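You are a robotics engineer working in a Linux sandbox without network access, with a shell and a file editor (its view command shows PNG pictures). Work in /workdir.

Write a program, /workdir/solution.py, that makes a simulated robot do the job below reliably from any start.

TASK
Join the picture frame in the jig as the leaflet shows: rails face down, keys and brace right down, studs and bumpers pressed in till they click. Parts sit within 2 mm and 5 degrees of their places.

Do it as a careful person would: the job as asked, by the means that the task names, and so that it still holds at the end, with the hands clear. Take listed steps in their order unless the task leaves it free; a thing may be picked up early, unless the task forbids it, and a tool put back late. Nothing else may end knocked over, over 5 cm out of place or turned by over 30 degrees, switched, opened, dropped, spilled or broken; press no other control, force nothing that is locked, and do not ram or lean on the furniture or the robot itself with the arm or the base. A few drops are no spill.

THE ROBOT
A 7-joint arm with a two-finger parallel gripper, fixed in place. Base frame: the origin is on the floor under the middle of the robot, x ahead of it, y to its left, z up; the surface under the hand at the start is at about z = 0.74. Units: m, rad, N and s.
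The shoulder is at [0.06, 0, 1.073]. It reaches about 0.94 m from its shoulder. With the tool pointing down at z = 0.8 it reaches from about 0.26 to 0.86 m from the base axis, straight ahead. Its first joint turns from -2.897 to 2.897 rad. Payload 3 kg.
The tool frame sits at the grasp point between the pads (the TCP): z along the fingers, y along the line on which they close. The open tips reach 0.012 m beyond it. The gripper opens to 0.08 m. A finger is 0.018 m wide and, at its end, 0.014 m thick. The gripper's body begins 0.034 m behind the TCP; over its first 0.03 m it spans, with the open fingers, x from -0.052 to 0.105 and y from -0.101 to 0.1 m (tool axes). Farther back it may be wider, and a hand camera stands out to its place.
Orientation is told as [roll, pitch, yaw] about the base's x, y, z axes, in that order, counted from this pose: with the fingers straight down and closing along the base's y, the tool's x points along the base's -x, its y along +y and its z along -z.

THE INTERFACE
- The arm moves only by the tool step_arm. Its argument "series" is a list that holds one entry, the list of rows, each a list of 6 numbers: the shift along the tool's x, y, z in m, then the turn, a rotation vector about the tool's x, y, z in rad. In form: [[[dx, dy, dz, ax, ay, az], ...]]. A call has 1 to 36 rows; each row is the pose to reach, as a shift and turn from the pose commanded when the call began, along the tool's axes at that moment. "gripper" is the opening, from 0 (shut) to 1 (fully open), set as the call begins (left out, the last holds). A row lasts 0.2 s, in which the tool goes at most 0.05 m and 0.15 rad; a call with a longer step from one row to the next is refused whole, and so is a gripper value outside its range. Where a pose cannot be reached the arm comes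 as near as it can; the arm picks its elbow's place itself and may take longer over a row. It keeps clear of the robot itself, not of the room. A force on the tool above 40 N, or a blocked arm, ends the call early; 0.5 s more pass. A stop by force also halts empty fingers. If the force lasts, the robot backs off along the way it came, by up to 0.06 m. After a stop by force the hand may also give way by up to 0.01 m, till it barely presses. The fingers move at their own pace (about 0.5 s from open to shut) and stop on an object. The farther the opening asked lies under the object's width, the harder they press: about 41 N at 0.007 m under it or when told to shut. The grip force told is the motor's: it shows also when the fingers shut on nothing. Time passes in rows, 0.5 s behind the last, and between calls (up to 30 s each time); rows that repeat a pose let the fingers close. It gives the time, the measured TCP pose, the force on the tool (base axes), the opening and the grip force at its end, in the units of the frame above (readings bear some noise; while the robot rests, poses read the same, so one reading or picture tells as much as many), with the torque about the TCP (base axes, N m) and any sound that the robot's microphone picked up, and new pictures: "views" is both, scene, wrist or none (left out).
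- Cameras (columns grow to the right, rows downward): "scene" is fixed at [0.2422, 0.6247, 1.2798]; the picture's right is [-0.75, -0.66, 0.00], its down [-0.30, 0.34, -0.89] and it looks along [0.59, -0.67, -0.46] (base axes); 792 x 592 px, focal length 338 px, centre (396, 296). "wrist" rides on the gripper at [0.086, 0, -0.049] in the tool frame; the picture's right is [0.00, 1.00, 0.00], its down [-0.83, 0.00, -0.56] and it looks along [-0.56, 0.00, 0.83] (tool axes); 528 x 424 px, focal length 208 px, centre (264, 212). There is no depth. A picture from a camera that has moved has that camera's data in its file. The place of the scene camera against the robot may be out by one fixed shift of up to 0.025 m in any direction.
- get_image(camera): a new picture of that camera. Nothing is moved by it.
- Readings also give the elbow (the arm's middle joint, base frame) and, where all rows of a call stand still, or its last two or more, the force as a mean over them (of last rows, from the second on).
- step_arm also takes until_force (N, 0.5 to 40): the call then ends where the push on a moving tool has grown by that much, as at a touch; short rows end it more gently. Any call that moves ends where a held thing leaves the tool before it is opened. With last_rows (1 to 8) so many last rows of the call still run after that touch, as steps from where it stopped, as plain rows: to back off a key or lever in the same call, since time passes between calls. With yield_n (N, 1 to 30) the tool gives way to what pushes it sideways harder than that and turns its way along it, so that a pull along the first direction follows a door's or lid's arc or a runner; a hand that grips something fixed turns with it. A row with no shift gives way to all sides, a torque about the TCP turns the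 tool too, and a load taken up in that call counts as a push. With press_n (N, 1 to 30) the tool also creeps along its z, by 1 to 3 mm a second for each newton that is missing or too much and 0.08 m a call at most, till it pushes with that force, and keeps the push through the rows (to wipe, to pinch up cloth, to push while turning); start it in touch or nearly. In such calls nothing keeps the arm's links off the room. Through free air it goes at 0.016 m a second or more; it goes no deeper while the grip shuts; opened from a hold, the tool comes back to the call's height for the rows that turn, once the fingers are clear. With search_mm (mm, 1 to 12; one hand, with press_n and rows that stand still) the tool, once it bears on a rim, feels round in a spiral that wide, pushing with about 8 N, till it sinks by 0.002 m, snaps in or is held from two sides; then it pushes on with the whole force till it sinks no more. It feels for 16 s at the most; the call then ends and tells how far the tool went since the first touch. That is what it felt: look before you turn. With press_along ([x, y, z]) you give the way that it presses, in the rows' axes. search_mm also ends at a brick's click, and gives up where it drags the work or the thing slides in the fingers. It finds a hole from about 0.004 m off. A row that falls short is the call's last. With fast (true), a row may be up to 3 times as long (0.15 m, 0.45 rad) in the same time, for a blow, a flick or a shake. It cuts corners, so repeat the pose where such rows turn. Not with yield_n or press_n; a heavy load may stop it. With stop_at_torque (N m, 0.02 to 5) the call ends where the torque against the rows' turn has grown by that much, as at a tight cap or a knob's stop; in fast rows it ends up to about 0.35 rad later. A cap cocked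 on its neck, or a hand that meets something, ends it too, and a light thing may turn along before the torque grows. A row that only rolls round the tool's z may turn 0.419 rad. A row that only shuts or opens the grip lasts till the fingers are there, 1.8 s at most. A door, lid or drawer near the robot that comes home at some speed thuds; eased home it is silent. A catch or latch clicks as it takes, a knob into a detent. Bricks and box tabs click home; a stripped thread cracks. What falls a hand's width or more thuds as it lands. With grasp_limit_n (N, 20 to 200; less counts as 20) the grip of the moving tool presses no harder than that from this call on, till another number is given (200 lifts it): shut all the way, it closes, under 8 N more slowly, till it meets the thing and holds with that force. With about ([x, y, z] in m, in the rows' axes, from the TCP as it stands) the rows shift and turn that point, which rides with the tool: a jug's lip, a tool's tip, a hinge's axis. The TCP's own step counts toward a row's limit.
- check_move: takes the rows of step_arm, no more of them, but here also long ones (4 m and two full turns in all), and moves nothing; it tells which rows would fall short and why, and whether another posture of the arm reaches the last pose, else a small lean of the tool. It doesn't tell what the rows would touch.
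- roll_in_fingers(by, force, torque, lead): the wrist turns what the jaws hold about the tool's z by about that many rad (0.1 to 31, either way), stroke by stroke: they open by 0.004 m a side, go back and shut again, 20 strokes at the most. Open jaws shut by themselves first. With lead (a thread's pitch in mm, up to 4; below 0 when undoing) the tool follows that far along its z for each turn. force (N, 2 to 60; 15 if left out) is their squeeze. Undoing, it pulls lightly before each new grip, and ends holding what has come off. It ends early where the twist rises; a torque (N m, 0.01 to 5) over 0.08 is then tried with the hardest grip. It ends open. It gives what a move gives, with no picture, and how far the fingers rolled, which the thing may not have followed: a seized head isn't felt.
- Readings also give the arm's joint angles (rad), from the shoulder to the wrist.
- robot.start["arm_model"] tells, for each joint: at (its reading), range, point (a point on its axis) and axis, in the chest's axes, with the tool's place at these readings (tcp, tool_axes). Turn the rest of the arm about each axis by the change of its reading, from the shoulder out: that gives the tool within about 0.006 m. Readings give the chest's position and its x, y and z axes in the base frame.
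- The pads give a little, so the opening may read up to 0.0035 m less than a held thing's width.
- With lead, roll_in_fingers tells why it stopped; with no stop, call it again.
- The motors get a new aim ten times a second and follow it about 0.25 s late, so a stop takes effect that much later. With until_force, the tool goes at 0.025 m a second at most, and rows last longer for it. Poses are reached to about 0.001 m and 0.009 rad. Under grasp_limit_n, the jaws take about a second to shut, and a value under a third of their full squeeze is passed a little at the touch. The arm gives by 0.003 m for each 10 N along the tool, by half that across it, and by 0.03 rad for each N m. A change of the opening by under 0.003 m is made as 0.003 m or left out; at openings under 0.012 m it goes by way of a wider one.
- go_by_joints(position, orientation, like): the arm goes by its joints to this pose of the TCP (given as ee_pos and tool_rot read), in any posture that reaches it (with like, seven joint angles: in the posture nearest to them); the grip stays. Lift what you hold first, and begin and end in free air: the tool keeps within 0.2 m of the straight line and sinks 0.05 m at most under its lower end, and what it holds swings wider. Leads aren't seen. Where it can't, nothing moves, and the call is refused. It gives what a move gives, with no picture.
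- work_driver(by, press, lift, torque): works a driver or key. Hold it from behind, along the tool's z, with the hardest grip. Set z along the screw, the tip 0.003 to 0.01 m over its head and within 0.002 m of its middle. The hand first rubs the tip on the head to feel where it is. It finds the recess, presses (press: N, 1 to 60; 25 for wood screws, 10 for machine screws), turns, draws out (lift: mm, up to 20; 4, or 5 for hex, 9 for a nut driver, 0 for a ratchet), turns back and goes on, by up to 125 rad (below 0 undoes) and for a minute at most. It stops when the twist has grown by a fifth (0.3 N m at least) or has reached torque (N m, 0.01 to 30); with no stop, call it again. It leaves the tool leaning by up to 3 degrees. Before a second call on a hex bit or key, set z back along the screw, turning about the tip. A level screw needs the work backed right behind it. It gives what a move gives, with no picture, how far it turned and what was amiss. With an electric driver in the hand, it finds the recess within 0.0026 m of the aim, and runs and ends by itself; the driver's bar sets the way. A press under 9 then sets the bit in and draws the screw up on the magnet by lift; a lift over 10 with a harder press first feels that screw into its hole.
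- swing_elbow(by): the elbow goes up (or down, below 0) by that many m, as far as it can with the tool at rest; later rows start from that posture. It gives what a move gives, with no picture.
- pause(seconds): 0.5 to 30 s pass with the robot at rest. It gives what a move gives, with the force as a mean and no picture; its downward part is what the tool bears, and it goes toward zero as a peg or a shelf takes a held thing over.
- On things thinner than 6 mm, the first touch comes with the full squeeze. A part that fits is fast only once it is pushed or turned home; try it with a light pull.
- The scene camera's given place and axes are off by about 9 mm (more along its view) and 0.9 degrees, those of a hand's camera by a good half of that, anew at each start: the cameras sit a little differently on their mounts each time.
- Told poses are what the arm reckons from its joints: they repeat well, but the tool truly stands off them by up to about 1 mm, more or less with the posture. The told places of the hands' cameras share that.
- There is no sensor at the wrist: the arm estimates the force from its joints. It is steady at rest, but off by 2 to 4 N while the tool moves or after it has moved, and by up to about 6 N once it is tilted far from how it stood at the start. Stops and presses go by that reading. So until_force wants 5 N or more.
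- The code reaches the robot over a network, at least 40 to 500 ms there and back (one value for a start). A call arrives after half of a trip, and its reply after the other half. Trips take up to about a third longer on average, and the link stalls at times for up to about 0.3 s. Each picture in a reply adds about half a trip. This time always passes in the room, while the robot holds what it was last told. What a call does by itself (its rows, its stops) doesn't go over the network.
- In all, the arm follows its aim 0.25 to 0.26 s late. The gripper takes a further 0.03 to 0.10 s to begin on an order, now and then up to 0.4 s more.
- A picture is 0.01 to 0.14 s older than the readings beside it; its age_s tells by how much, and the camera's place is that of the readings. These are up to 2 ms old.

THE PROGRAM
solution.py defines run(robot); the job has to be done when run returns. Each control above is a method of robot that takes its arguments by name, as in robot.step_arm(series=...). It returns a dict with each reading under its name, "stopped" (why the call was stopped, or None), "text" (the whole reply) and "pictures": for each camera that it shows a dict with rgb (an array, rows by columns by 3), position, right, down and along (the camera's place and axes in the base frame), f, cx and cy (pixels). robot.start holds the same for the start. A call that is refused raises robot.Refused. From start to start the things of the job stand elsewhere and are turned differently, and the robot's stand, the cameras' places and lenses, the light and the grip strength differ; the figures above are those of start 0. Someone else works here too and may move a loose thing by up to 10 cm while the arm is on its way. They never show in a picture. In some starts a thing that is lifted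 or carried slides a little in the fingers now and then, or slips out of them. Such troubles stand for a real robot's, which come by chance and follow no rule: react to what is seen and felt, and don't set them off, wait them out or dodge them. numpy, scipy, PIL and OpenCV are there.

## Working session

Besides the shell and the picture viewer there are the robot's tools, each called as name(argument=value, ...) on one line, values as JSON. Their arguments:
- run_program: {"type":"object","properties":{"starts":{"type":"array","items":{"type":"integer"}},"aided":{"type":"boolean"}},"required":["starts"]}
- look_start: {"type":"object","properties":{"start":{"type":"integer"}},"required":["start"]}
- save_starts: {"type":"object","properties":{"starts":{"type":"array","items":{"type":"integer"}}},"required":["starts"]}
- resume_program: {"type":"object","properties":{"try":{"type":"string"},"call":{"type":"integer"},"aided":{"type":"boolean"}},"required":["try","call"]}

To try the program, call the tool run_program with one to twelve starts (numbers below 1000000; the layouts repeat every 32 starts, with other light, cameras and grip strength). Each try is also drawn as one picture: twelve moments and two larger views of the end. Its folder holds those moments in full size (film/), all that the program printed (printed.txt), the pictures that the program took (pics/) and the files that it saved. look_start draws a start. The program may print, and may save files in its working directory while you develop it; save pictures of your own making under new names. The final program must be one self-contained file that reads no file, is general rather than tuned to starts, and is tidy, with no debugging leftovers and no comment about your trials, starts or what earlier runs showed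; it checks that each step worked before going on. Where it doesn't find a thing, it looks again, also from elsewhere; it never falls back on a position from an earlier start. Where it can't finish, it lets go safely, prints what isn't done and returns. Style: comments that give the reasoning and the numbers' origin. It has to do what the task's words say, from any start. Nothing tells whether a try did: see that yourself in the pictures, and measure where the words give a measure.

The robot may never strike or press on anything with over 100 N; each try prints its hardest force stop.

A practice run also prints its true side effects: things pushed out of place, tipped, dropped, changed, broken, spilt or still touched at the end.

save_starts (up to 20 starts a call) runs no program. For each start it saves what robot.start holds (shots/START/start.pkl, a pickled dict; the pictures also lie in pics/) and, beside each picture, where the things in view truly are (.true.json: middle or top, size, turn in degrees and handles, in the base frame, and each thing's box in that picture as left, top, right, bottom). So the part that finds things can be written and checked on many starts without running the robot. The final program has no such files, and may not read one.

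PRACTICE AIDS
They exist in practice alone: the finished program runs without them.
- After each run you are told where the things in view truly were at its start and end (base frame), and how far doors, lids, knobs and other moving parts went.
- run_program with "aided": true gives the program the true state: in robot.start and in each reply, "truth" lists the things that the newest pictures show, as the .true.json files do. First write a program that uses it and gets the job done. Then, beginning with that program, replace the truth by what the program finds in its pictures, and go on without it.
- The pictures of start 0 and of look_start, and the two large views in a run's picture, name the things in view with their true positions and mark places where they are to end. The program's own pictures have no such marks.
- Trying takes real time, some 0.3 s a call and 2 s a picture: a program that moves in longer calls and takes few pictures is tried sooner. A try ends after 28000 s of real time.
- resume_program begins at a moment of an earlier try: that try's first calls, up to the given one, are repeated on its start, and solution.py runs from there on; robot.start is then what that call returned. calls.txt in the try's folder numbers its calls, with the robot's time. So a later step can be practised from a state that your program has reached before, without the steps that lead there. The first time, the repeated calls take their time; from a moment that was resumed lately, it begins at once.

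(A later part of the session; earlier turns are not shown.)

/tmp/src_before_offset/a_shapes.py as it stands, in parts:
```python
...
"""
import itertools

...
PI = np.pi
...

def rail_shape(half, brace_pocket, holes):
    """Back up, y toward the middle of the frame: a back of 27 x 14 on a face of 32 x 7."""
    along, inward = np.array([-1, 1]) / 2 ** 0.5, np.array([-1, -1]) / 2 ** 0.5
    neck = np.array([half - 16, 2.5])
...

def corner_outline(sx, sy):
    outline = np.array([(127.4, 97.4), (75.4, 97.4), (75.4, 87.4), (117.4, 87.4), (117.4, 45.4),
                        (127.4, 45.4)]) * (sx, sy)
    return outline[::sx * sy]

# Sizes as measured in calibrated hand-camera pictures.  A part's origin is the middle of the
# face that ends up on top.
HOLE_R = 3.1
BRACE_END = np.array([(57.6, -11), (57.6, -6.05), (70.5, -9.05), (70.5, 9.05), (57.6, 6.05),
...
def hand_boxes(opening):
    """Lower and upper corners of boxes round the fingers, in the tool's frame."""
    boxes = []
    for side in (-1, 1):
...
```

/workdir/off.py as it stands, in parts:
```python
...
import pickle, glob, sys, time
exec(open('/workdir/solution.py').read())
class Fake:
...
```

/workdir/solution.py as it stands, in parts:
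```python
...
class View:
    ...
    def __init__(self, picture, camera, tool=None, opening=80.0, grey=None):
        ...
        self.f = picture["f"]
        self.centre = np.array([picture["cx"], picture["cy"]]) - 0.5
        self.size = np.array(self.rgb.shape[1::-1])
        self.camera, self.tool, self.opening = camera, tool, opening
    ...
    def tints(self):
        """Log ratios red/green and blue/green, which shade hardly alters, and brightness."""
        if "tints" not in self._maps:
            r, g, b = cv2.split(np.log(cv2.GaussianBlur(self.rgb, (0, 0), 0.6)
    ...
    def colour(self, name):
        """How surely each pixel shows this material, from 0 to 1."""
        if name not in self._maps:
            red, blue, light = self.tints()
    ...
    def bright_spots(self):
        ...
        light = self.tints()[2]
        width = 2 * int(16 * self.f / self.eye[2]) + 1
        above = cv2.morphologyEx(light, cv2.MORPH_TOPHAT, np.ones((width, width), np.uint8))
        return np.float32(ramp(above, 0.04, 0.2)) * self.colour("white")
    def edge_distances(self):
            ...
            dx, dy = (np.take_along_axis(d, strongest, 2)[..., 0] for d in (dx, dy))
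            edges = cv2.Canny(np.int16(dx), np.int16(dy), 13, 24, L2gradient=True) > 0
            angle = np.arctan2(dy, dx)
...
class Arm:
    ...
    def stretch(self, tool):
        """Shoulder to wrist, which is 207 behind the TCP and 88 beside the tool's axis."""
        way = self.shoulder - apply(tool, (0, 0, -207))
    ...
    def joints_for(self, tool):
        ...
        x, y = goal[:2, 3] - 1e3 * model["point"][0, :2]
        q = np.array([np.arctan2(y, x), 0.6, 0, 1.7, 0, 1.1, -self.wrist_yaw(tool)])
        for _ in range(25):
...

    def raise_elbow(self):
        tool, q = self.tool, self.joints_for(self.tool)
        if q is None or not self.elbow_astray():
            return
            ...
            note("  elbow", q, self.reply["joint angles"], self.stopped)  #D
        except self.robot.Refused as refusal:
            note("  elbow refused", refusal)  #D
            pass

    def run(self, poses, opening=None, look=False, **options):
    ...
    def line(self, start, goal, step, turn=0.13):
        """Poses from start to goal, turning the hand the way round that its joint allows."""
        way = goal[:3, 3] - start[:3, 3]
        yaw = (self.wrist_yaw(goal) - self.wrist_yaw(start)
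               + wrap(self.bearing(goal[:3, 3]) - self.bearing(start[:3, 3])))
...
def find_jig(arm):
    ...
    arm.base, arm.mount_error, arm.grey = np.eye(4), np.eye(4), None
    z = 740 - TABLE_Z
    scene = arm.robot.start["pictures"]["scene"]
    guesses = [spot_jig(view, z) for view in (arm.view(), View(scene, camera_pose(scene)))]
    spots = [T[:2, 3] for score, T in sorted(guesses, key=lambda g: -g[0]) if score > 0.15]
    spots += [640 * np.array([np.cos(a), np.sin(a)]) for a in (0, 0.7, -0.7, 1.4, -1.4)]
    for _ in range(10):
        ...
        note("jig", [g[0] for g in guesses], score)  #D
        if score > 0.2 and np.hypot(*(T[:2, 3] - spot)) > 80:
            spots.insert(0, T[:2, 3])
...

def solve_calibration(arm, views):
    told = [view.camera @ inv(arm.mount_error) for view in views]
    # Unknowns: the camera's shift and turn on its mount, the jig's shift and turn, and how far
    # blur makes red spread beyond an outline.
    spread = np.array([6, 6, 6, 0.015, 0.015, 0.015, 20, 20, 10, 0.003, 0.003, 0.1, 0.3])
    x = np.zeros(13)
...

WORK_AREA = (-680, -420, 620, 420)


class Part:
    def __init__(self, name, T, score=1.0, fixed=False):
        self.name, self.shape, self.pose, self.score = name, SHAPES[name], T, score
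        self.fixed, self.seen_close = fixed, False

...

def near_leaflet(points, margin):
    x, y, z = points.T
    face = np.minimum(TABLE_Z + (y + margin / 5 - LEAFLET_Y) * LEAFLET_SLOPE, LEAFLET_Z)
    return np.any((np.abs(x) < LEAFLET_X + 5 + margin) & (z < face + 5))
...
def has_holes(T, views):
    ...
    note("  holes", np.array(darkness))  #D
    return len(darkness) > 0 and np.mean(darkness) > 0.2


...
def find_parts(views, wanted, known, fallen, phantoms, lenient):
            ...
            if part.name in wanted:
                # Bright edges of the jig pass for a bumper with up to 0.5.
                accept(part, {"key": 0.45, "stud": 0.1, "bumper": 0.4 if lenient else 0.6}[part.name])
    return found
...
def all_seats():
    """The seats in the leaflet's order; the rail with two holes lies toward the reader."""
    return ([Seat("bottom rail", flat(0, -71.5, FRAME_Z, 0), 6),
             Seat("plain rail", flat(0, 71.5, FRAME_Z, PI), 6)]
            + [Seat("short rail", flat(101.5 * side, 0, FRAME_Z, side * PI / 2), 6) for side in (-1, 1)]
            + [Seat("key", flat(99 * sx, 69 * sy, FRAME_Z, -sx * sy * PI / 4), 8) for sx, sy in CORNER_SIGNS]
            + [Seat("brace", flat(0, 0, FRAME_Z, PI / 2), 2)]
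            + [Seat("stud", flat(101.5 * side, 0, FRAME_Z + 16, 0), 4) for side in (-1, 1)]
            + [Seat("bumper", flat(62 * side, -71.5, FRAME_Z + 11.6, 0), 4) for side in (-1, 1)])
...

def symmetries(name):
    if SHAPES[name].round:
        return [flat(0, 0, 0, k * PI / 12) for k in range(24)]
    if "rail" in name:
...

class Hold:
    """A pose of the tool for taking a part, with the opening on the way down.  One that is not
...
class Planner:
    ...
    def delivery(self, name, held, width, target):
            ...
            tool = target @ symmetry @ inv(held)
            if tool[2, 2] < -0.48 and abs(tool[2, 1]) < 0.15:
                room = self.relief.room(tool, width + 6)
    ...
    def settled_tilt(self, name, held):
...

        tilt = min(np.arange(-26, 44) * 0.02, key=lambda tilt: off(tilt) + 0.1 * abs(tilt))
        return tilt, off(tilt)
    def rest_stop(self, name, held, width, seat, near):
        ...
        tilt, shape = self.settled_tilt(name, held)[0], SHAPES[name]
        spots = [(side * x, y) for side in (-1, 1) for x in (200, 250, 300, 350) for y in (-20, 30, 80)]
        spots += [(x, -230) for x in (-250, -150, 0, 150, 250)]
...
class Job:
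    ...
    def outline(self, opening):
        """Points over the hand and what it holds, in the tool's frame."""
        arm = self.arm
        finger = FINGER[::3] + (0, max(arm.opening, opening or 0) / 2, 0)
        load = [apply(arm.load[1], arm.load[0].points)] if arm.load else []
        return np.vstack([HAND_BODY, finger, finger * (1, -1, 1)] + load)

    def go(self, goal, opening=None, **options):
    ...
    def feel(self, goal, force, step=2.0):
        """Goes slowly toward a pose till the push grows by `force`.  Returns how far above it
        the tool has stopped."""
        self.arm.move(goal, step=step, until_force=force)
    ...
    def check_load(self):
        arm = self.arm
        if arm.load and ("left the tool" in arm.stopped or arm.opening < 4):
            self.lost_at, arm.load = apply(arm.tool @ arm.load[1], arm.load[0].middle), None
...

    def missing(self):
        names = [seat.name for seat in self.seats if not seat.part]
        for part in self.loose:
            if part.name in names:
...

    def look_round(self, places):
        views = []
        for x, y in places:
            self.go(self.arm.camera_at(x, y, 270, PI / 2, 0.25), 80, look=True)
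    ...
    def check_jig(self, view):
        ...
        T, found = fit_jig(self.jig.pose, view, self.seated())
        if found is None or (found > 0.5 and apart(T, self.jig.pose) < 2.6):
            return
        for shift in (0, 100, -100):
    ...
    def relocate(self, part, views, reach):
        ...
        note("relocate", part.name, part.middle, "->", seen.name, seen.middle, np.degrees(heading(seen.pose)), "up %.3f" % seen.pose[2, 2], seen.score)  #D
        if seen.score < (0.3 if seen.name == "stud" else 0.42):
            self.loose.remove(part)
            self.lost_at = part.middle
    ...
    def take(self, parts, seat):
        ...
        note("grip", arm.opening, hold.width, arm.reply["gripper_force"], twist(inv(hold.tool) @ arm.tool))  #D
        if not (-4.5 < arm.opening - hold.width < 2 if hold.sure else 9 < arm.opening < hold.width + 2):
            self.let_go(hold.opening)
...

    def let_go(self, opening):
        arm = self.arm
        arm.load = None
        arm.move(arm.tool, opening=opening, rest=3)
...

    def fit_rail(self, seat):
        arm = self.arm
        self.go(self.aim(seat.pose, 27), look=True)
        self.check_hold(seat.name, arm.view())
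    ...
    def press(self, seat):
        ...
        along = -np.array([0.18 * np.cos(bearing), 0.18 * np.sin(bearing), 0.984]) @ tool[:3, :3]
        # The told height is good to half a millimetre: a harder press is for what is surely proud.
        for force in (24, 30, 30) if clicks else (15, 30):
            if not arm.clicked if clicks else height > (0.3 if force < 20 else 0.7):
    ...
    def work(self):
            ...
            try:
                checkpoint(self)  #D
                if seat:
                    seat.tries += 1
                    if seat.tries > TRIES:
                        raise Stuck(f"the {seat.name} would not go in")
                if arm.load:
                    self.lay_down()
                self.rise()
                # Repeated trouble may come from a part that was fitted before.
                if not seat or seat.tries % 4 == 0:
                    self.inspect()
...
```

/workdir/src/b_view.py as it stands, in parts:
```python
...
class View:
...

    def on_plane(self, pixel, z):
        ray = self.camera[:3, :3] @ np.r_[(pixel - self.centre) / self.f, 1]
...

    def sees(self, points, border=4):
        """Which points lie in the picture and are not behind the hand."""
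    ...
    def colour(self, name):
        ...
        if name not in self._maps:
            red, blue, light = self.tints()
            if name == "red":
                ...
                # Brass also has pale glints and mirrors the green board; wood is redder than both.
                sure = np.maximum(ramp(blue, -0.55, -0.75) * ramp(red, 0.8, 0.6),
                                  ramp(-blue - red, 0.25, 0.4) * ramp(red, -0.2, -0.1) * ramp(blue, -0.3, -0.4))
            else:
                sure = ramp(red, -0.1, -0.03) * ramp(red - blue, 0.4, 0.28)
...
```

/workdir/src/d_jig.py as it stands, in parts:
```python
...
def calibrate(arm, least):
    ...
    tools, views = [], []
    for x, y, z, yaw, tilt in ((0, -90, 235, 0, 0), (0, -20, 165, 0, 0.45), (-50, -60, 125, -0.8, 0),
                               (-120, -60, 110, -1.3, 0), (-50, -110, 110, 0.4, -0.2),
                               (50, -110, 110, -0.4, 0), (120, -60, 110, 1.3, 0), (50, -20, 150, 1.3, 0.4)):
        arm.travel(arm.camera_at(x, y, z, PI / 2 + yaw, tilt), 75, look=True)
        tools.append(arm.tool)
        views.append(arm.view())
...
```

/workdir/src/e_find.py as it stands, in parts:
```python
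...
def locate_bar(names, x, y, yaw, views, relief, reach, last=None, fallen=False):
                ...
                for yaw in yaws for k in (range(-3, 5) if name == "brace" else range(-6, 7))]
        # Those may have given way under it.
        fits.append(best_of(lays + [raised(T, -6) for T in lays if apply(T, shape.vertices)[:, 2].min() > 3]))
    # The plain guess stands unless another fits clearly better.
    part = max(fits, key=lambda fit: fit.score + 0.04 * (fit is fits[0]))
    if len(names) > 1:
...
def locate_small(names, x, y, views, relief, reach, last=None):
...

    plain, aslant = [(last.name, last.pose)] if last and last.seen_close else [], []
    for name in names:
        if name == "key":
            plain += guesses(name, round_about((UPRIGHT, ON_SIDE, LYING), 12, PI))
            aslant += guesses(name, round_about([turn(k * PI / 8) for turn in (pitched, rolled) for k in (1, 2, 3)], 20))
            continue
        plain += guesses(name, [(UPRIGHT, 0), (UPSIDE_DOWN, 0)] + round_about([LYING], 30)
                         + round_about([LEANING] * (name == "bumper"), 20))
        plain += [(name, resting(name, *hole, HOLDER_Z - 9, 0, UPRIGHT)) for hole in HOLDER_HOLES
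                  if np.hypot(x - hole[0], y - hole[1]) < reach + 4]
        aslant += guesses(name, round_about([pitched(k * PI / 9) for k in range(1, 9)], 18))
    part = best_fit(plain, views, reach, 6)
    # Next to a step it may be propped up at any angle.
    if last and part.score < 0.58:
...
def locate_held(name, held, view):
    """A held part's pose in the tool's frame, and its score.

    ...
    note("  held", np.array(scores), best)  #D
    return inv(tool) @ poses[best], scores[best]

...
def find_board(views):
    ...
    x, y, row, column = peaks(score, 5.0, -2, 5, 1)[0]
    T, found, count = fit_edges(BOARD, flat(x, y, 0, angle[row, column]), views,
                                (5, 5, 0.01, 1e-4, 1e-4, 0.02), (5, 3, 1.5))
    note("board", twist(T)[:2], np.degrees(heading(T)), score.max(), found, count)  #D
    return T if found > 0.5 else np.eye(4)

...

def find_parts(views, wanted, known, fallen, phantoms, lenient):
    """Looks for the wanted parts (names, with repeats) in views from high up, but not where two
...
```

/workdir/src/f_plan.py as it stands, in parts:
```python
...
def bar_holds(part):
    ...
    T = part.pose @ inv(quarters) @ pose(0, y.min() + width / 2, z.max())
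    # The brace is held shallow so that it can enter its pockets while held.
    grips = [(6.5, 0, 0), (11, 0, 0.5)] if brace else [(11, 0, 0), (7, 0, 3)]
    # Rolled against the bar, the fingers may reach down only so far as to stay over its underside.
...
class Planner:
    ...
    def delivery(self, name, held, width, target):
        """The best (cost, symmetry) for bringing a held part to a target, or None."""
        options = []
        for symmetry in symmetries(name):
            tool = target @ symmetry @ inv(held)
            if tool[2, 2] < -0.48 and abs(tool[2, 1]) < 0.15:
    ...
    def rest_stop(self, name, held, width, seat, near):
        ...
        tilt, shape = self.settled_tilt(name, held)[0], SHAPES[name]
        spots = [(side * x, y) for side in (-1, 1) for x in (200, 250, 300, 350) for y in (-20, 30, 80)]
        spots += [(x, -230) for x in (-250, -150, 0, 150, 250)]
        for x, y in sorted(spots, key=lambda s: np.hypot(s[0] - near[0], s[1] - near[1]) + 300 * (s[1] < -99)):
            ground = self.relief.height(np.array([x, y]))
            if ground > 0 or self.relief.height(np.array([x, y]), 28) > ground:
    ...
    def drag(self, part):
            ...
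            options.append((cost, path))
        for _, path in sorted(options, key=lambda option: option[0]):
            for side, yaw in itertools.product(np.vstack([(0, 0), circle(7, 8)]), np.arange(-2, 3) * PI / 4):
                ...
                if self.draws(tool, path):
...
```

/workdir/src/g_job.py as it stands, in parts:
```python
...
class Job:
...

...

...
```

View /tmp/m.png

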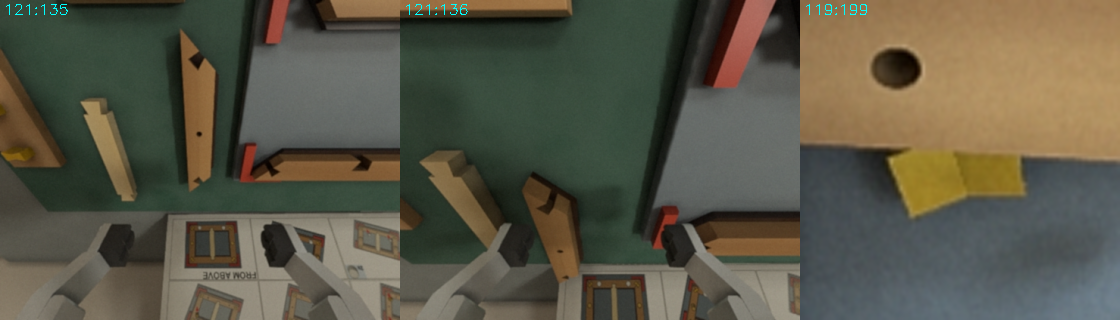

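```bash
cd /workdir && cp -r src src_bak_$(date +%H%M) && python3 - <<'E' 2>&1 | tail -n 20
from ed import *
s=open('src/a_shapes.py').read()
head='''"""Joins the picture frame in the jig, in the leaflet's order: long rails, short rails, keys,
brace, studs, bumpers.

The jig's red corners give the working frame and show how the camera truly sits on the hand.
Parts are found by fitting their edges to the pictures.  Each is then looked at closely, taken,
looked at again in the fingers, set in by touch, pressed home, and checked by touch and sight.
A step that goes wrong raises a Mishap, after which the part is looked for afresh.

Lengths are in mm, forces in N.  Poses are 4x4 matrices in the working frame: its origin lies on
the green board under the jig's middle, x runs along the jig's long side, y toward the leaflet.
"""
'''
s=head+s[s.index('import itertools'):]
open('src/a_shapes.py','w').write(s)
sub('a_','''def rail_shape(half, brace_pocket, holes):
    """Back up, y toward the middle of the frame: a back of 27 x 14 on a face of 32 x 7."""
''','''# All sizes are measured in calibrated pictures of the hand's camera.  A part's origin is the
# middle of the face that ends up on top.

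def rail_shape(half, brace_pocket, holes):
    """Back up, y toward the middle of the frame: a back of 27 x 14 on a face of 32 x 7.

    The pocket in each mitre takes half a key, with 0.3 mm of play all round.
    """
''')
sub('a_','''# Sizes as measured in calibrated hand-camera pictures.  A part's origin is the middle of the
# face that ends up on top.
''','')
sub('a_','''def corner_outline(sx, sy):
''','''def corner_outline(sx, sy):
    """One of the jig's red angles, with legs of 52 x 10."""
''')
sub('a_','''    """Lower and upper corners of boxes round the fingers, in the tool's frame."""
''','''    """Lower and upper corners of boxes round the fingers and the body, in the tool's frame.

    A finger ends 18 wide and 14 thick, 12 beyond the TCP, and thickens toward the body.
    """
''')
sub('b_','''        """How surely each pixel shows this material, from 0 to 1."""
''','''        """How surely each pixel shows this material, from 0 to 1.  The ramps lie in the gaps
        between the materials' tints."""
''')
sub('b_','''        """Log ratios red/green and blue/green, which shade hardly alters, and brightness."""
''','''        """Log ratios red/green and blue/green, which shade hardly alters, and log brightness.
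        The light's cast is taken out by the jig's grey plate."""
''')
sub('b_','''        width = 2 * int(16 * self.f / self.eye[2]) + 1
''','''        width = 2 * int(16 * self.f / self.eye[2]) + 1      # 32 mm, more than a bumper
''')
sub('b_','''            edges = cv2.Canny(''','''            # Steps of about 2 % a pixel stand out from the grain.
            edges = cv2.Canny(''')
sub('b_','''        self.centre = np.array([picture["cx"], picture["cy"]]) - 0.5
''','''        self.centre = np.array([picture["cx"], picture["cy"]]) - 0.5    # counted from pixels' middles
''')
sub('c_','''        """Poses from start to goal, turning the hand the way round that its joint allows."""
''','''        """Poses from start to goal, turning the hand the way round that its joint allows.
        A row may go 50 mm and 0.15 rad at most."""
''')
sub('c_','''        q = np.array([np.arctan2(y, x), 0.6,''','''        # Damped Newton steps from a middling posture; 300 mm count like a radian.
        q = np.array([np.arctan2(y, x), 0.6,''')
sub('c_','''        """Shoulder to wrist, which is 207 behind the TCP and 88 beside the tool's axis."""''','''        """Shoulder to wrist, which the arm's model puts 207 behind the TCP and 88 off its axis."""''')
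sub('c_','''    def raise_elbow(self):
''','''    def raise_elbow(self):
        """Sets the elbow straight up.  If that is refused, the arm goes on as it is."""
''')
sub('d_','''    z = 740 - TABLE_Z
''','''    z = 740 - TABLE_Z       # the table's given height, plus the board
''')
sub('d_','''    spots += [640 *''','''    # Failing those, the table is scanned in an arc at a middling reach.
    spots += [640 *''')
sub('d_','''        if score > 0.2 and np.hypot''','''        # All four corners in full view score near 1, so 0.4 takes more than one of them.
        if score > 0.2 and np.hypot''')
sub('d_','''def solve_calibration(arm, views):
''','''def solve_calibration(arm, views):
    """Fits the camera's seat and the jig's pose to the corners' edges, from coarse to fine.
    Returns the share of the edges that lie within a pixel."""
''')
sub('d_','''    # blur makes red spread beyond an outline.
''','''    # blur makes red spread beyond an outline.  The camera is told to about 6 mm and 0.6 degrees.
''')
sub('e_','''WORK_AREA = (-680, -420, 620, 420)
''','''WORK_AREA = (-680, -420, 620, 420)      # x0, y0, x1, y1: the board and the table round it
''')
sub('e_','''class Part:
''','''class Part:
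    """A thing at a pose.  One that is `fixed` can't be expected to give way."""

''')
sub('e_','''def near_leaflet(points, margin):
''','''def near_leaflet(points, margin):
    """Whether points come within 5 mm of the leaflet, were it shifted sideways by `margin`."""
''')
sub('e_','''    return len(darkness) > 0 and np.mean(darkness) > 0.2
''','''    # The wood's grain varies by less than that fifth.
    return len(darkness) > 0 and np.mean(darkness) > 0.2
''')
sub('e_','''                # Bright edges of the jig pass for a bumper with up to 0.5.
''','''                # The jig's bright edges look half like a bumper, so more is asked of that.
''')
sub('f_','''    """The seats in the leaflet's order; the rail with two holes lies toward the reader."""
''','''    """The seats in the leaflet's order; the rail with two holes lies toward the reader.

    The frame measures 230 x 170, and the middles of the rails' backs lie 13.5 inside that.
    A stud stands 16 over the frame and a bumper 11.6.  Keys are let go with 8 still out, as the
    fingers hold that much of them.
    """
''')
sub('f_','''class Hold:''','''class Hold:''')
sub('f_','''def symmetries(name):
''','''def symmetries(name):
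    """The turns that leave a part looking the same."""
''')
sub('f_','''            if tool[2, 2] < -0.48 and''','''            # Tilted by 60 degrees at most, with both fingers level.
            if tool[2, 2] < -0.48 and''')
sub('f_','''        tilt = min(np.arange(-26, 44) * 0.02,''','''        # Near the ground the camera allows 30 degrees one way, and the body 50 the other.
        tilt = min(np.arange(-26, 44) * 0.02,''')
sub('f_','''        spots = [(side * x, y)''','''        # Beside the jig, or else on the table in front of the board.
        spots = [(side * x, y)''')
sub('g_','''        if seen.score < (0.3 if seen.name == "stud" else 0.42):
''','''        # A part in full view scores about 0.7, and bare ground 0.1.  Brass blurs its own edges.
        if seen.score < (0.3 if seen.name == "stud" else 0.42):
''')
sub('g_','''        if not (-4.5 < arm.opening''','''        # The pads give, so the opening may read up to 3.5 under the part's width.
        if not (-4.5 < arm.opening''')
sub('g_','''        """Goes slowly toward a pose till the push grows by `force`.  Returns how far above it
        the tool has stopped."""''','''        """Goes slowly toward a pose till the push grows by `force`, which has to be 5 or more to
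        stand out from the reading's drift.  Returns how far above the pose the tool has stopped."""''')
sub('g_','''        if arm.load and ("left the tool"''','''        # No part is thinner than 6.
        if arm.load and ("left the tool"''')
sub('g_','''        # The told height is good to half a millimetre: a harder press is for what is surely proud.
''','''        # Push fits take up to 30 N.  The told height is good to half a millimetre, so the harder
        # press is for what is surely proud.
''')
sub('g_','''        if found is None or (found > 0.5 and apart(T, self.jig.pose) < 2.6):
''','''        # A single view from the moving hand is good to some 2 mm.
        if found is None or (found > 0.5 and apart(T, self.jig.pose) < 2.6):
''')
sub('g_','''    def fit_rail(self, seat):
''','''    def fit_rail(self, seat):
        """Sets a rail down in the jig.  It is carried 27 over its place, its own height and 6 more."""
''')
sub('g_','''    def let_go(self, opening):
''','''    def let_go(self, opening):
        """Opens just so far, as the neighbours are close, and draws the fingers up."""
''')
sub('g_','''    def look_round(self, places):
''','''    def look_round(self, places):
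        """Views from 270 up, where a key still spans some 15 pixels."""
''')
sub('g_','''    def missing(self):
''','''    def missing(self):
        """The names of the parts that are still needed and whose places are unknown."""
''')
# set-up inside the retry loop
sub('g_','''        arm = self.arm
        if not resumed(self):  #D
            self.get_bearings()
        for _ in range(80):
''','''        """Fills the seats in their order, trying again after each mishap."""
        arm, ready = self.arm, False
        ready = resumed(self)  #D
        for _ in range(80):
''')
sub('g_','''                checkpoint(self)  #D
                if seat:
                    seat.tries += 1
                    if seat.tries > TRIES:
                        raise Stuck(f"the {seat.name} would not go in")
''','''                if seat:
                    seat.tries += 1
                    if seat.tries > TRIES:
                        raise Stuck(f"the {seat.name} would not go in")
                if not ready:
                    self.get_bearings()
                    ready = True
                checkpoint(self)  #D
''')
sub('c_','''        except self.robot.Refused as refusal:
            note("  elbow refused", refusal)  #D
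            pass
''','''        except self.robot.Refused:
            pass
''')
E
cat > final.py <<'E'
"""final.py: writes the finished solution.py"""
import glob, ast, re
text = ''.join(l for f in sorted(glob.glob('/workdir/src/[a-m]_*.py')) if not f.endswith('dev.py') for l in open(f) if not l.rstrip().endswith('#D'))
open('/workdir/solution.py', 'w').write(text)
tree = ast.parse(text)
words = re.findall(r'\w+', re.sub(r'""".*?"""|#[^\n]*', '', text, flags=re.S))
for n in ast.walk(tree):
    if isinstance(n, (ast.FunctionDef, ast.ClassDef)) and words.count(n.name) < 2: print('unused', n.name)
    if isinstance(n, ast.FunctionDef):
        st = {m.id for m in ast.walk(n) if isinstance(m, ast.Name) and isinstance(m.ctx, ast.Store)} | {a.arg for a in n.args.args}
        ld = {m.id for m in ast.walk(n) if isinstance(m, ast.Name) and isinstance(m.ctx, ast.Load)}
        if st - ld - {'_', 'self'}: print('unused in', n.name, st - ld - {'_', 'self'})
for n in tree.body:
    if isinstance(n, ast.Assign):
        for m in ast.walk(n.targets[0]):
            if isinstance(m, ast.Name) and words.count(m.id) < 2: print('unused', m.id)
for a in {n.attr for n in ast.walk(tree) if isinstance(n, ast.Attribute) and isinstance(n.ctx, ast.Store)} - {n.attr for n in ast.walk(tree) if isinstance(n, ast.Attribute) and isinstance(n.ctx, ast.Load)}: print('attr never read', a)
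import builtins
defined = {n.id for n in ast.walk(tree) if isinstance(n, ast.Name) and isinstance(n.ctx, ast.Store)} | {n.name for n in ast.walk(tree) if isinstance(n, (ast.FunctionDef, ast.ClassDef, ast.ExceptHandler))} | {n.arg for n in ast.walk(tree) if isinstance(n, ast.arg)} | {(n.asname or n.name) for n in ast.walk(tree) if isinstance(n, ast.alias)} | set(dir(builtins))
print('undefined', {n.id for n in ast.walk(tree) if isinstance(n, ast.Name)} - defined)
L = text.splitlines(); print(len(L), 'lines; over 110:', [(i + 1, len(l)) for i, l in enumerate(L) if len(l) > 110])
E
python3 final.py; ls src
```

```text
a_shapes.py
b_view.py
c_arm.py
d_jig.py
dev.py
e_find.py
f_plan.py
g_job.py
x_collect.py
x_drag.py
x_drop.py
x_push.py
x_touch.py
x_wiggle.pyTraceback (most recent call last):
  File "/workdir/final.py", line 5, in <module>
    tree = ast.parse(text)
    return compile(source, filename, mode, flags,
                   _feature_version=feature_version, optimize=optimize)
  File "<unknown>", line 1931
    if count > 8 and found > 0.5:
    ^^
IndentationError: expected an indented block after 'if' statement on line 1930
```

```bash
cd /workdir && python3 - <<'E' 2>&1 | tail -n 20
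from ed import *
sub('g_','''            if count > 8:
                note("  rail"''','''            if count > 8:  #D
                note("  rail"''')
sub('g_','# No part is thinner than 6.','# No part is as thin as 4.')
sub('f_','''Keys are let go with 8 still out, as the
    fingers hold that much of them.''','''Keys are let go with 8 still out, as the
    fingers hold their top 6.5.''')
sub('d_','The camera is told to about 6 mm and 0.6 degrees.','The camera may sit 5 mm and half a degree off.')
E
python3 final.py; grep -h "^#[0-9]* jig " runs/02[56]*/notes.txt runs/030*/notes.txt | awk '{print $NF}' | sort -n | tr '\n' ' '
```

```text
unused in find_board {'count'}
unused on_plane
unused in colour {'light'}
unused in check_hold {'score'}
undefined set()
2129 lines; over 110: [(347, 112), (847, 115), (1104, 121), (1358, 116), (1408, 111), (1482, 111), (1553, 116), (1562, 111), (1928, 122), (1929, 115)]
0.81 0.83 0.83 0.84 0.84 0.84 0.85 0.85 0.85 0.86 0.86 0.86 0.87 0.87 0.87 0.88 0.88 0.89 0.89 0.90 0.91 0.91 0.93 
```

```bash
cd /workdir && python3 - <<'E' 2>&1 | tail -n 20
from ed import *
between('b_','    def on_plane(','    def sees(','')
sub('b_','red, blue, light = self.tints()','red, blue, _ = self.tints()')
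sub('e_','''    T, found, count = fit_edges(BOARD, flat(x, y, 0, angle[row, column]), views,
                                (5, 5, 0.01, 1e-4, 1e-4, 0.02), (5, 3, 1.5))
    note("board", twist(T)[:2], np.degrees(heading(T)), score.max(), found, count)  #D
''','''    T, found, _ = fit_edges(BOARD, flat(x, y, 0, angle[row, column]), views,
                            (5, 5, 0.01, 1e-4, 1e-4, 0.02), (5, 3, 1.5))
    note("board", twist(T)[:2], np.degrees(heading(T)), score.max(), found)  #D
''')
sub('e_','''    """A held part's pose in the tool's frame, and its score.''','''    """A held part's pose in the tool's frame.''')
sub('e_','return inv(tool) @ poses[best], scores[best]','return inv(tool) @ poses[best]')
sub('g_','T, score = locate_held(name, held, view)','T = locate_held(name, held, view)')
sub('g_','note("in hand", name, score,','note("in hand", name, 1.0,')
sub('d_','# All four corners in full view score near 1, so 0.4 takes more than one of them.','# Each corner in full view adds about 0.2 to the score.')
E
python3 final.py; awk 'length > 105 {print FILENAME": "FNR": "$0}' src/[a-g]_*.py | grep -v '#D$'
```

```text
undefined set()
2125 lines; over 110: [(343, 112), (843, 115), (1100, 121), (1354, 116), (1404, 111), (1478, 111), (1549, 116), (1558, 111), (1924, 122), (1925, 115)]
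src/a_shapes.py: 206: SHAPES["jig"] = Shape([corner.prisms[0] for corner in CORNERS] + [(oblong(270, 210), 0, PLATE_Z)], spacing=3)
src/b_view.py: 94:                                   ramp(-blue - red, 0.25, 0.4) * ramp(red, -0.2, -0.1) * ramp(blue, -0.3, -0.4))
src/d_jig.py: 72:                                (50, -110, 110, -0.4, 0), (120, -60, 110, 1.3, 0), (50, -20, 150, 1.3, 0.4)):
src/d_jig.py: 122:     for count, reach in ((1, 8), (1, 4), (2, 8), (2, 4), (99, 16), (99, 10), (99, 5), (99, 3), (99, 2), (99, 1.5)):
src/e_find.py: 145:         return best_fit([(name, T @ pose(turn=a * T[2, :3])) for T in poses for a in turns], views, reach)
src/e_find.py: 153:         lays += [flat(x, y, FRAME_Z + 14 - 65 * abs(tilt), yaw) @ pitched(tilt) for tilt in (0, -0.09, 0.09)]
src/e_find.py: 162:         fits.append(best_of(lays + [raised(T, -6) for T in lays if apply(T, shape.vertices)[:, 2].min() > 3]))
src/e_find.py: 200:             aslant += guesses(name, round_about([turn(k * PI / 8) for turn in (pitched, rolled) for k in (1, 2, 3)], 20))
src/e_find.py: 233:     poses = [tool @ held] + [fit_edges(shape, T, [view], spread, rim_only=False, held=True, pivot=pivot)[0]
src/e_find.py: 275:     score, angle = match_outline(green, valid, [BOARD.prisms[0][0]], 5.0, np.radians(np.arange(-30, 31)), 25)
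src/e_find.py: 323:                                              np.radians(np.arange(0, 180 if "brace" in kind else 360, 4)), 14)
src/e_find.py: 324:                 bars += [locate_bar(names, x, y, angle[row, column], nearest_views(views, x, y), relief, 10,
src/e_find.py: 325:                                     fallen=fallen) for x, y, row, column in peaks(score, 3.0, 0.3, 45, 7)]
src/e_find.py: 347:                 part = Part("stud", resting("stud", *part.middle[:2], ground, 0, LYING), min(part.score, 0.2))
src/f_plan.py: 32:             + [Seat("key", flat(99 * sx, 69 * sy, FRAME_Z, -sx * sy * PI / 4), 8) for sx, sy in CORNER_SIGNS]
src/f_plan.py: 54:         T, score, _ = fit_edges(shape, seat.pose, [view], (1.5, 1.5, 0.1, 1e-4, 1e-4, 0.01), (6, 3, 2, 1.5))
src/f_plan.py: 108:         for yaw, tilt, (depth, roll, extra) in itertools.product((0, PI), (0, 0.25, -0.25, 0.5, -0.45, 0.7), grips):
src/f_plan.py: 134:         sure &= abs(closing @ axis[:2]) < 0.1 if shape.round else np.abs(closing @ T[:2, :2]).max() > 0.99
src/f_plan.py: 158:         return any(apart(tool, other) < 8 and abs(tool[:3, 1] @ other[:3, 1]) > 0.97 for other in self.blocked)
src/f_plan.py: 174:             room, play = max((relief.room(hold.tool, hold.width + 2 * play), play) for play in (2, 3, 4.5, 7))
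src/f_plan.py: 232:         for x, y in sorted(spots, key=lambda s: np.hypot(s[0] - near[0], s[1] - near[1]) + 300 * (s[1] < -99)):
src/f_plan.py: 266:         return all(self.relief.room(pose(*p) @ tool, 0) for p in (0 * UP, *path)) and self.arm.reaches(tool)
src/f_plan.py: 303:         for distance, angle in itertools.product((15, 30, 50, 80) if shape.long else (25,), np.arange(16) * PI / 8):
src/f_plan.py: 312:             cost = distance / 400 - min(free, 0.5) + 4 * np.mean(self.relief.height(swept) > swept[..., 2] + 2)
src/f_plan.py: 317:             for side, yaw in itertools.product(np.vstack([(0, 0), circle(7, 8)]), np.arange(-2, 3) * PI / 4):
src/g_job.py: 7: WIDE_SURVEY = [(0, -40), (450, -60), (450, -260), (0, -330), (-480, -260), (-480, -40), (170, 60), (-170, 60)]
src/g_job.py: 69:         self.go(raised(tool, max(np.max(relief.height(points, 5) + 6 - points[:, 2]), 0)), opening, look=True)
src/g_job.py: 200:         alike = next((names for names in (LONG_RAILS, ("key", "stud")) if part.name in names), [part.name])
src/g_job.py: 201:         names = [name for name in alike if any(seat.name == name and not seat.part for seat in self.seats)]
src/g_job.py: 252:             self.loose = [other for other in self.loose if np.linalg.norm(other.middle - part.middle) > 60]
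src/g_job.py: 336:         way = Planner(arm, self.things()).delivery(seat.name, held, arm.opening + 1, raised(seat.entry, 2.2))
src/g_job.py: 368:             T, found, count = max((fit_edges(shape, T, [view], (0.8, 0.8, 0.02, 1e-4, 1e-4, 0.003), reaches, select=close)
src/g_job.py: 369:                                    for reaches in ((3, 2, 1.5), (7, 4, 2, 1.5))), key=lambda fit: round(fit[1], 1))
```

```bash
cd /workdir && python3 - <<'E' 2>&1 | tail -n 20
from ed import *
sub('a_','''SHAPES["jig"] = Shape([corner.prisms[0] for corner in CORNERS] + [(oblong(270, 210), 0, PLATE_Z)], spacing=3)''',
'''SHAPES["jig"] = Shape([corner.prisms[0] for corner in CORNERS] + [(oblong(270, 210), 0, PLATE_Z)],
                      spacing=3)''')
sub('b_','''                sure = np.maximum(ramp(blue, -0.55, -0.75) * ramp(red, 0.8, 0.6),
                                  ramp(-blue - red, 0.25, 0.4) * ramp(red, -0.2, -0.1) * ramp(blue, -0.3, -0.4))
''','''                pale = ramp(-blue - red, 0.25, 0.4) * ramp(red, -0.2, -0.1) * ramp(blue, -0.3, -0.4)
                sure = np.maximum(ramp(blue, -0.55, -0.75) * ramp(red, 0.8, 0.6), pale)
''')
sub('d_','''    for x, y, z, yaw, tilt in ((0, -90, 235, 0, 0), (0, -20, 165, 0, 0.45), (-50, -60, 125, -0.8, 0),
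                               (-120, -60, 110, -1.3, 0), (-50, -110, 110, 0.4, -0.2),
                               (50, -110, 110, -0.4, 0), (120, -60, 110, 1.3, 0), (50, -20, 150, 1.3, 0.4)):
''','''    for x, y, z, yaw, tilt in ((0, -90, 235, 0, 0), (0, -20, 165, 0, 0.45),
                               (-50, -60, 125, -0.8, 0), (-120, -60, 110, -1.3, 0),
                               (-50, -110, 110, 0.4, -0.2), (50, -110, 110, -0.4, 0),
                               (120, -60, 110, 1.3, 0), (50, -20, 150, 1.3, 0.4)):
''')
sub('d_','''    for count, reach in ((1, 8), (1, 4), (2, 8), (2, 4), (99, 16), (99, 10), (99, 5), (99, 3), (99, 2), (99, 1.5)):
''','''    # How many views are used, and how many pixels off an edge is looked for.
    stages = [(1, 8), (1, 4), (2, 8), (2, 4)] + [(len(views), reach) for reach in (16, 10, 5, 3, 2, 1.5)]
    for count, reach in stages:
''')
sub('e_','''        lays += [flat(x, y, FRAME_Z + 14 - 65 * abs(tilt), yaw) @ pitched(tilt) for tilt in (0, -0.09, 0.09)]
''','''        lays += [flat(x, y, FRAME_Z + 14 - 65 * abs(tilt), yaw) @ pitched(tilt)
                 for tilt in (0, -0.09, 0.09)]
''')
sub('e_','''        # Those may have given way under it.
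        fits.append(best_of(lays + [raised(T, -6) for T in lays if apply(T, shape.vertices)[:, 2].min() > 3]))
''','''        # Those may have given way under it.
        sunk = [raised(T, -6) for T in lays if apply(T, shape.vertices)[:, 2].min() > 3]
        fits.append(best_of(lays + sunk))
''')
between('e_','''    plain, aslant = [(last''','''    part = best_fit(plain''','''    plain, aslant = [(last.name, last.pose)] if last and last.seen_close else [], []
    for name in names:
        if name == "key":
            plain += guesses(name, round_about((UPRIGHT, ON_SIDE, LYING), 12, PI))
            tilts = [turn(k * PI / 8) for turn in (pitched, rolled) for k in (1, 2, 3)]
        else:
            plain += guesses(name, [(UPRIGHT, 0), (UPSIDE_DOWN, 0)] + round_about([LYING], 30)
                             + round_about([LEANING] * (name == "bumper"), 20))
            plain += [(name, resting(name, *hole, HOLDER_Z - 9, 0, UPRIGHT)) for hole in HOLDER_HOLES
                      if np.hypot(x - hole[0], y - hole[1]) < reach + 4]
            tilts = [pitched(k * PI / 9) for k in range(1, 9)]
        aslant += guesses(name, round_about(tilts, 18))
''')
sub('e_','''    score, angle = match_outline(green, valid, [BOARD.prisms[0][0]], 5.0, np.radians(np.arange(-30, 31)), 25)
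''','''    angles = np.radians(np.arange(-30, 31))
    score, angle = match_outline(green, valid, [BOARD.prisms[0][0]], 5.0, angles, 25)
''')
s=open('src/e_find.py').read()
s=s[:s.index('def find_parts(')]+'''def cover(parts, names=PARTS):
    return [(part.shape, part.pose) for part in parts if part.name in names]


def find_bars(views, wanted, known, fallen):
    """Looks for the wanted rails and brace (names, with repeats) in views from high up.  If some
    may have `fallen`, they are looked for in every attitude."""
    wanted, found = list(wanted), []
    # The second round is for bars that touch or lie on those of the first.
    for least in (0.55, 0.4):
        wood, valid = seen_from_above(views, [view.colour("wood") for view in views], 16, 3.0,
                                      cover(known + found) + [(BLOCKS, np.eye(4))])
        relief, bars = Relief(known + found), []
        for kind in (LONG_RAILS, ("short rail",), ("brace",)):
            if not (names := [name for name in kind if name in wanted]):
                continue
            angles = np.radians(np.arange(0, 180 if "brace" in kind else 360, 4))
            score, angle = match_outline(wood, valid, [SHAPES[kind[0]].prisms[0][0]], 3.0, angles, 14)
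            for x, y, row, column in peaks(score, 3.0, 0.3, 45, 7):
                bars.append(locate_bar(names, x, y, angle[row, column], nearest_views(views, x, y),
                                       relief, 10, fallen=fallen))
        # Long goes before short, as a short outline also matches a piece of a longer part.
        for bar in sorted(bars, key=lambda bar: -bar.score - bar.shape.high[0] / 400):
            if bar.name in LONG_RAILS and bar.name not in wanted:
                bar = Part(LONG_RAILS[bar.name == LONG_RAILS[0]], bar.pose, bar.score)
            if bar.name in wanted and bar.score > least and not any(overlap(bar, other) for other in found):
                note("found", bar.name, bar.middle, np.degrees(heading(bar.pose)), "up %.2f" % bar.pose[2, 2], bar.score, True)  #D
                wanted.remove(bar.name)
                found.append(bar)
    return found


def find_small(views, wanted, known, phantoms, lenient):
    """The same for keys, studs and bumpers, but not where two `phantoms` have been."""
    wanted, found, relief = list(wanted), [], Relief(known)
    # Glinting brass shows no clean edges from afar; the jig's bright edges look half like a bumper.
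    least = {"key": 0.45, "stud": 0.1, "bumper": 0.4 if lenient else 0.6}
    # Rails have spots of their own, so only a part that is nowhere else is looked for on them.
    for kind, on_rails in itertools.product((("key", "stud"), ("bumper",)), (False, True)):
        if not (names := [name for name in kind if name in wanted]):
            continue
        images = [view.bright_spots() if "bumper" in kind else view.colour("yellow") for view in views]
        spots = seen_from_above(views, images, 12, 2.0, cover(known + found, kind if on_rails else PARTS))[0]
        # Keeps blobs of about a part's size.
        spots = cv2.GaussianBlur(spots, (0, 0), 2.5)
        spots -= cv2.GaussianBlur(spots, (0, 0), 8)
        parts = [locate_small(names, x, y, nearest_views(views, x, y, 2), relief, 9)
                 for x, y, _, _ in peaks(spots, 2.0, 0.25 if on_rails else 0.08, 20, 10)]
        for part in sorted(parts, key=lambda part: -part.score):
            if sum(overlap(part, other) for other in phantoms) > 1:
                continue
            # Keys are matt and fit well, so a yellow thing that fits badly is a stud.
            if part.name == "key" and (part.score < 0.5 or "key" not in wanted) and "stud" in wanted:
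                T = resting("stud", *part.middle[:2], relief.height(part.middle), 0, LYING)
                part = Part("stud", T, min(part.score, 0.2))
            if part.name in wanted and part.score > least[part.name]:
                note("found", part.name, part.middle, np.degrees(heading(part.pose)), "up %.2f" % part.pose[2, 2], part.score, True)  #D
                wanted.remove(part.name)
                found.append(part)
    return found
'''
open('src/e_find.py','w').write(s)
sub('g_','''        self.loose += find_parts(views, self.missing(), self.things(), fallen, self.phantoms, lenient)
''','''        self.loose += find_bars(views, self.missing(), self.things(), fallen)
        self.loose += find_small(views, self.missing(), self.things(), self.phantoms, lenient)
''')
sub('f_','''            + [Seat("key", flat(99 * sx, 69 * sy, FRAME_Z, -sx * sy * PI / 4), 8) for sx, sy in CORNER_SIGNS]
''','''            + [Seat("key", flat(99 * x, 69 * y, FRAME_Z, -x * y * PI / 4), 8) for x, y in CORNER_SIGNS]
''')
sub('f_','''        T, score, _ = fit_edges(shape, seat.pose, [view], (1.5, 1.5, 0.1, 1e-4, 1e-4, 0.01), (6, 3, 2, 1.5))
''','''        spread = (1.5, 1.5, 0.1, 1e-4, 1e-4, 0.01)
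        T, score, _ = fit_edges(shape, seat.pose, [view], spread, (6, 3, 2, 1.5))
''')
sub('f_','''        for yaw, tilt, (depth, roll, extra) in itertools.product((0, PI), (0, 0.25, -0.25, 0.5, -0.45, 0.7), grips):
''','''        tilts = (0, 0.25, -0.25, 0.5, -0.45, 0.7)
        for yaw, tilt, (depth, roll, extra) in itertools.product((0, PI), tilts, grips):
''')
sub('f_','''    # The brace is held shallow so that it can enter its pockets while held.
''','''    # Depth, roll and cost.  The brace is held shallow so that it can enter its pockets while held.
''')
sub('f_','''        return any(apart(tool, other) < 8 and abs(tool[:3, 1] @ other[:3, 1]) > 0.97 for other in self.blocked)
''','''        return any(apart(tool, T) < 8 and abs(tool[:3, 1] @ T[:3, 1]) > 0.97 for T in self.blocked)
''')
sub('f_','''            room, play = max((relief.room(hold.tool, hold.width + 2 * play), play) for play in (2, 3, 4.5, 7))
''','''            # The opening that keeps the fingers farthest from both the part and its neighbours.
            room, play = max((relief.room(hold.tool, hold.width + 2 * p), p) for p in (2, 3, 4.5, 7))
''')
sub('f_','''        spots = [(side * x, y) for side in (-1, 1) for x in (200, 250, 300, 350) for y in (-20, 30, 80)]
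        spots += [(x, -230) for x in (-250, -150, 0, 150, 250)]
        for x, y in sorted(spots, key=lambda s: np.hypot(s[0] - near[0], s[1] - near[1]) + 300 * (s[1] < -99)):
''','''        spots = [(side * x, y) for side in (-1, 1) for x in (200, 250, 300, 350) for y in (-20, 30, 80)]
        spots += [(x, -230) for x in (-250, -150, 0, 150, 250)]
        for x, y in sorted(spots, key=lambda spot: np.hypot(*(spot - near)) + 300 * (spot[1] < -99)):
''')
sub('f_','''        return all(self.relief.room(pose(*p) @ tool, 0) for p in (0 * UP, *path)) and self.arm.reaches(tool)
''','''        free = all(self.relief.room(pose(*shift) @ tool, 0) for shift in (0 * UP, *path))
        return free and self.arm.reaches(tool)
''')
sub('f_','''        options = []
        for distance, angle in itertools.product((15, 30, 50, 80) if shape.long else (25,), np.arange(16) * PI / 8):
''','''        distances, options = (15, 30, 50, 80) if shape.long else (25,), []
        for distance, angle in itertools.product(distances, np.arange(16) * PI / 8):
''')
sub('f_','''            cost = distance / 400 - min(free, 0.5) + 4 * np.mean(self.relief.height(swept) > swept[..., 2] + 2)
''','''            pushed = np.mean(self.relief.height(swept) > swept[..., 2] + 2)
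            cost = distance / 400 - min(free, 0.5) + 4 * pushed
''')
sub('f_','''        for _, path in sorted(options, key=lambda option: option[0]):
            for side, yaw in itertools.product(np.vstack([(0, 0), circle(7, 8)]), np.arange(-2, 3) * PI / 4):
''','''        sides = np.vstack([(0, 0), circle(7, 8)])
        for _, path in sorted(options, key=lambda option: option[0]):
            for side, yaw in itertools.product(sides, np.arange(-2, 3) * PI / 4):
''')
sub('g_','''WIDE_SURVEY = [(0, -40), (450, -60), (450, -260), (0, -330), (-480, -260), (-480, -40), (170, 60), (-170, 60)]''',
'''WIDE_SURVEY = [(0, -40), (450, -60), (450, -260), (0, -330), (-480, -260), (-480, -40),
               (170, 60), (-170, 60)]''')
sub('g_','''        self.go(raised(tool, max(np.max(relief.height(points, 5) + 6 - points[:, 2]), 0)), opening, look=True)
''','''        lift = np.max(relief.height(points, 5) + 6 - points[:, 2], initial=0)
        self.go(raised(tool, lift), opening, look=True)
''')
sub('g_','''        way = Planner(arm, self.things()).delivery(seat.name, held, arm.opening + 1, raised(seat.entry, 2.2))
''','''        target = raised(seat.entry, 2.2)
        way = Planner(arm, self.things()).delivery(seat.name, held, arm.opening + 1, target)
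''')
sub('g_','''            T, found, count = max((fit_edges(shape, T, [view], (0.8, 0.8, 0.02, 1e-4, 1e-4, 0.003), reaches, select=close)
                                   for reaches in ((3, 2, 1.5), (7, 4, 2, 1.5))), key=lambda fit: round(fit[1], 1))
''','''            fits = [fit_edges(shape, T, [view], (0.8, 0.8, 0.02, 1e-4, 1e-4, 0.003), reaches, select=close)
                    for reaches in ((3, 2, 1.5), (7, 4, 2, 1.5))]
            T, found, count = max(fits, key=lambda fit: round(fit[1], 1))
''')
sub('g_','''        above = raised(hold.tool, top[2] + 6 + tip_drop(0.6) - hold.tool[2, 3])
        arm.move(arm.tool, opening=hold.opening)
        self.go(above, rest=1)
''','''        self.grip(part, hold, top[2])
        self.taken_for = seat
        arm.move(raised(arm.tool, 12), step=6, look=direct)
        self.check_load()
        if direct:
            self.check_hold(part.name, arm.view())
        return direct

    def grip(self, part, hold, top):
        """Comes down round a part whose highest point is at `top`, and closes on it."""
        arm = self.arm
        above = raised(hold.tool, top + 6 + tip_drop(0.6) - hold.tool[2, 3])
        arm.move(arm.tool, opening=hold.opening)
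        self.go(above, rest=1)
''')
sub('g_','''        arm.load, self.taken_at, self.taken_for = (part.shape, untwist(off) @ hold.held), arm.tool, seat
        self.loose.remove(part)
        arm.move(raised(arm.tool, 12), step=6, look=direct)
        self.check_load()
        if direct:
            self.check_hold(part.name, arm.view())
        return direct
''','''        arm.load, self.taken_at = (part.shape, untwist(off) @ hold.held), arm.tool
        self.loose.remove(part)
''')
E
sed -i 's/found=find_parts(views,ALL,\[Part(.jig.,np.eye(4))\],False)/J=[Part("jig",np.eye(4))]; found=find_bars(views,ALL,J,False); found+=find_small(views,ALL,J+found,[],False)/' t_find.py
python3 final.py; ./build.sh; python3 t_find.py '030*' 2>&1 | tail -n 12
```

```text
undefined set()
2156 lines; over 110: []
030_start114 13 9.3s 
030_start115 13 9.1s  pla(0.77 d4,1 T0/0) sho(0.83 d4,1 T0/0) sho(0.73 d4,1 T0/0) stu(0.20 d3,1 T90/90)
030_start116 13 9.9s  stu(0.20 d4,1 T90/90) bum(0.72 d0,2 T0/180)
030_start117 13 9.3s  stu(0.20 d3,1 T90/90) stu(0.20 d1,1 T90/90)
030_start118 13 9.6s  stu(0.54 d5,5 T0/90)
030_start119 13 9.9s  sho(0.84 d4,2 T0/0) pla(0.74 d4,1 T0/0) sho(0.81 d4,1 T0/0) stu(0.20 d6,1 T90/90) stu(0.20 d2,1 T90/90)
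030_start120 13 10.0s 
030_start121 13 14.3s  stu(0.20 d2,-0 T90/90)
```

```bash
cd /workdir && python3 final.py && wc -l solution.py && grep -n -E "note\(|#D|\btry [0-9]|start [0-9]|trial|earlier run|truth|pickle|open\(" solution.py | head -30
```

```text
undefined set()
2156 lines; over 110: []
2156 solution.py
```

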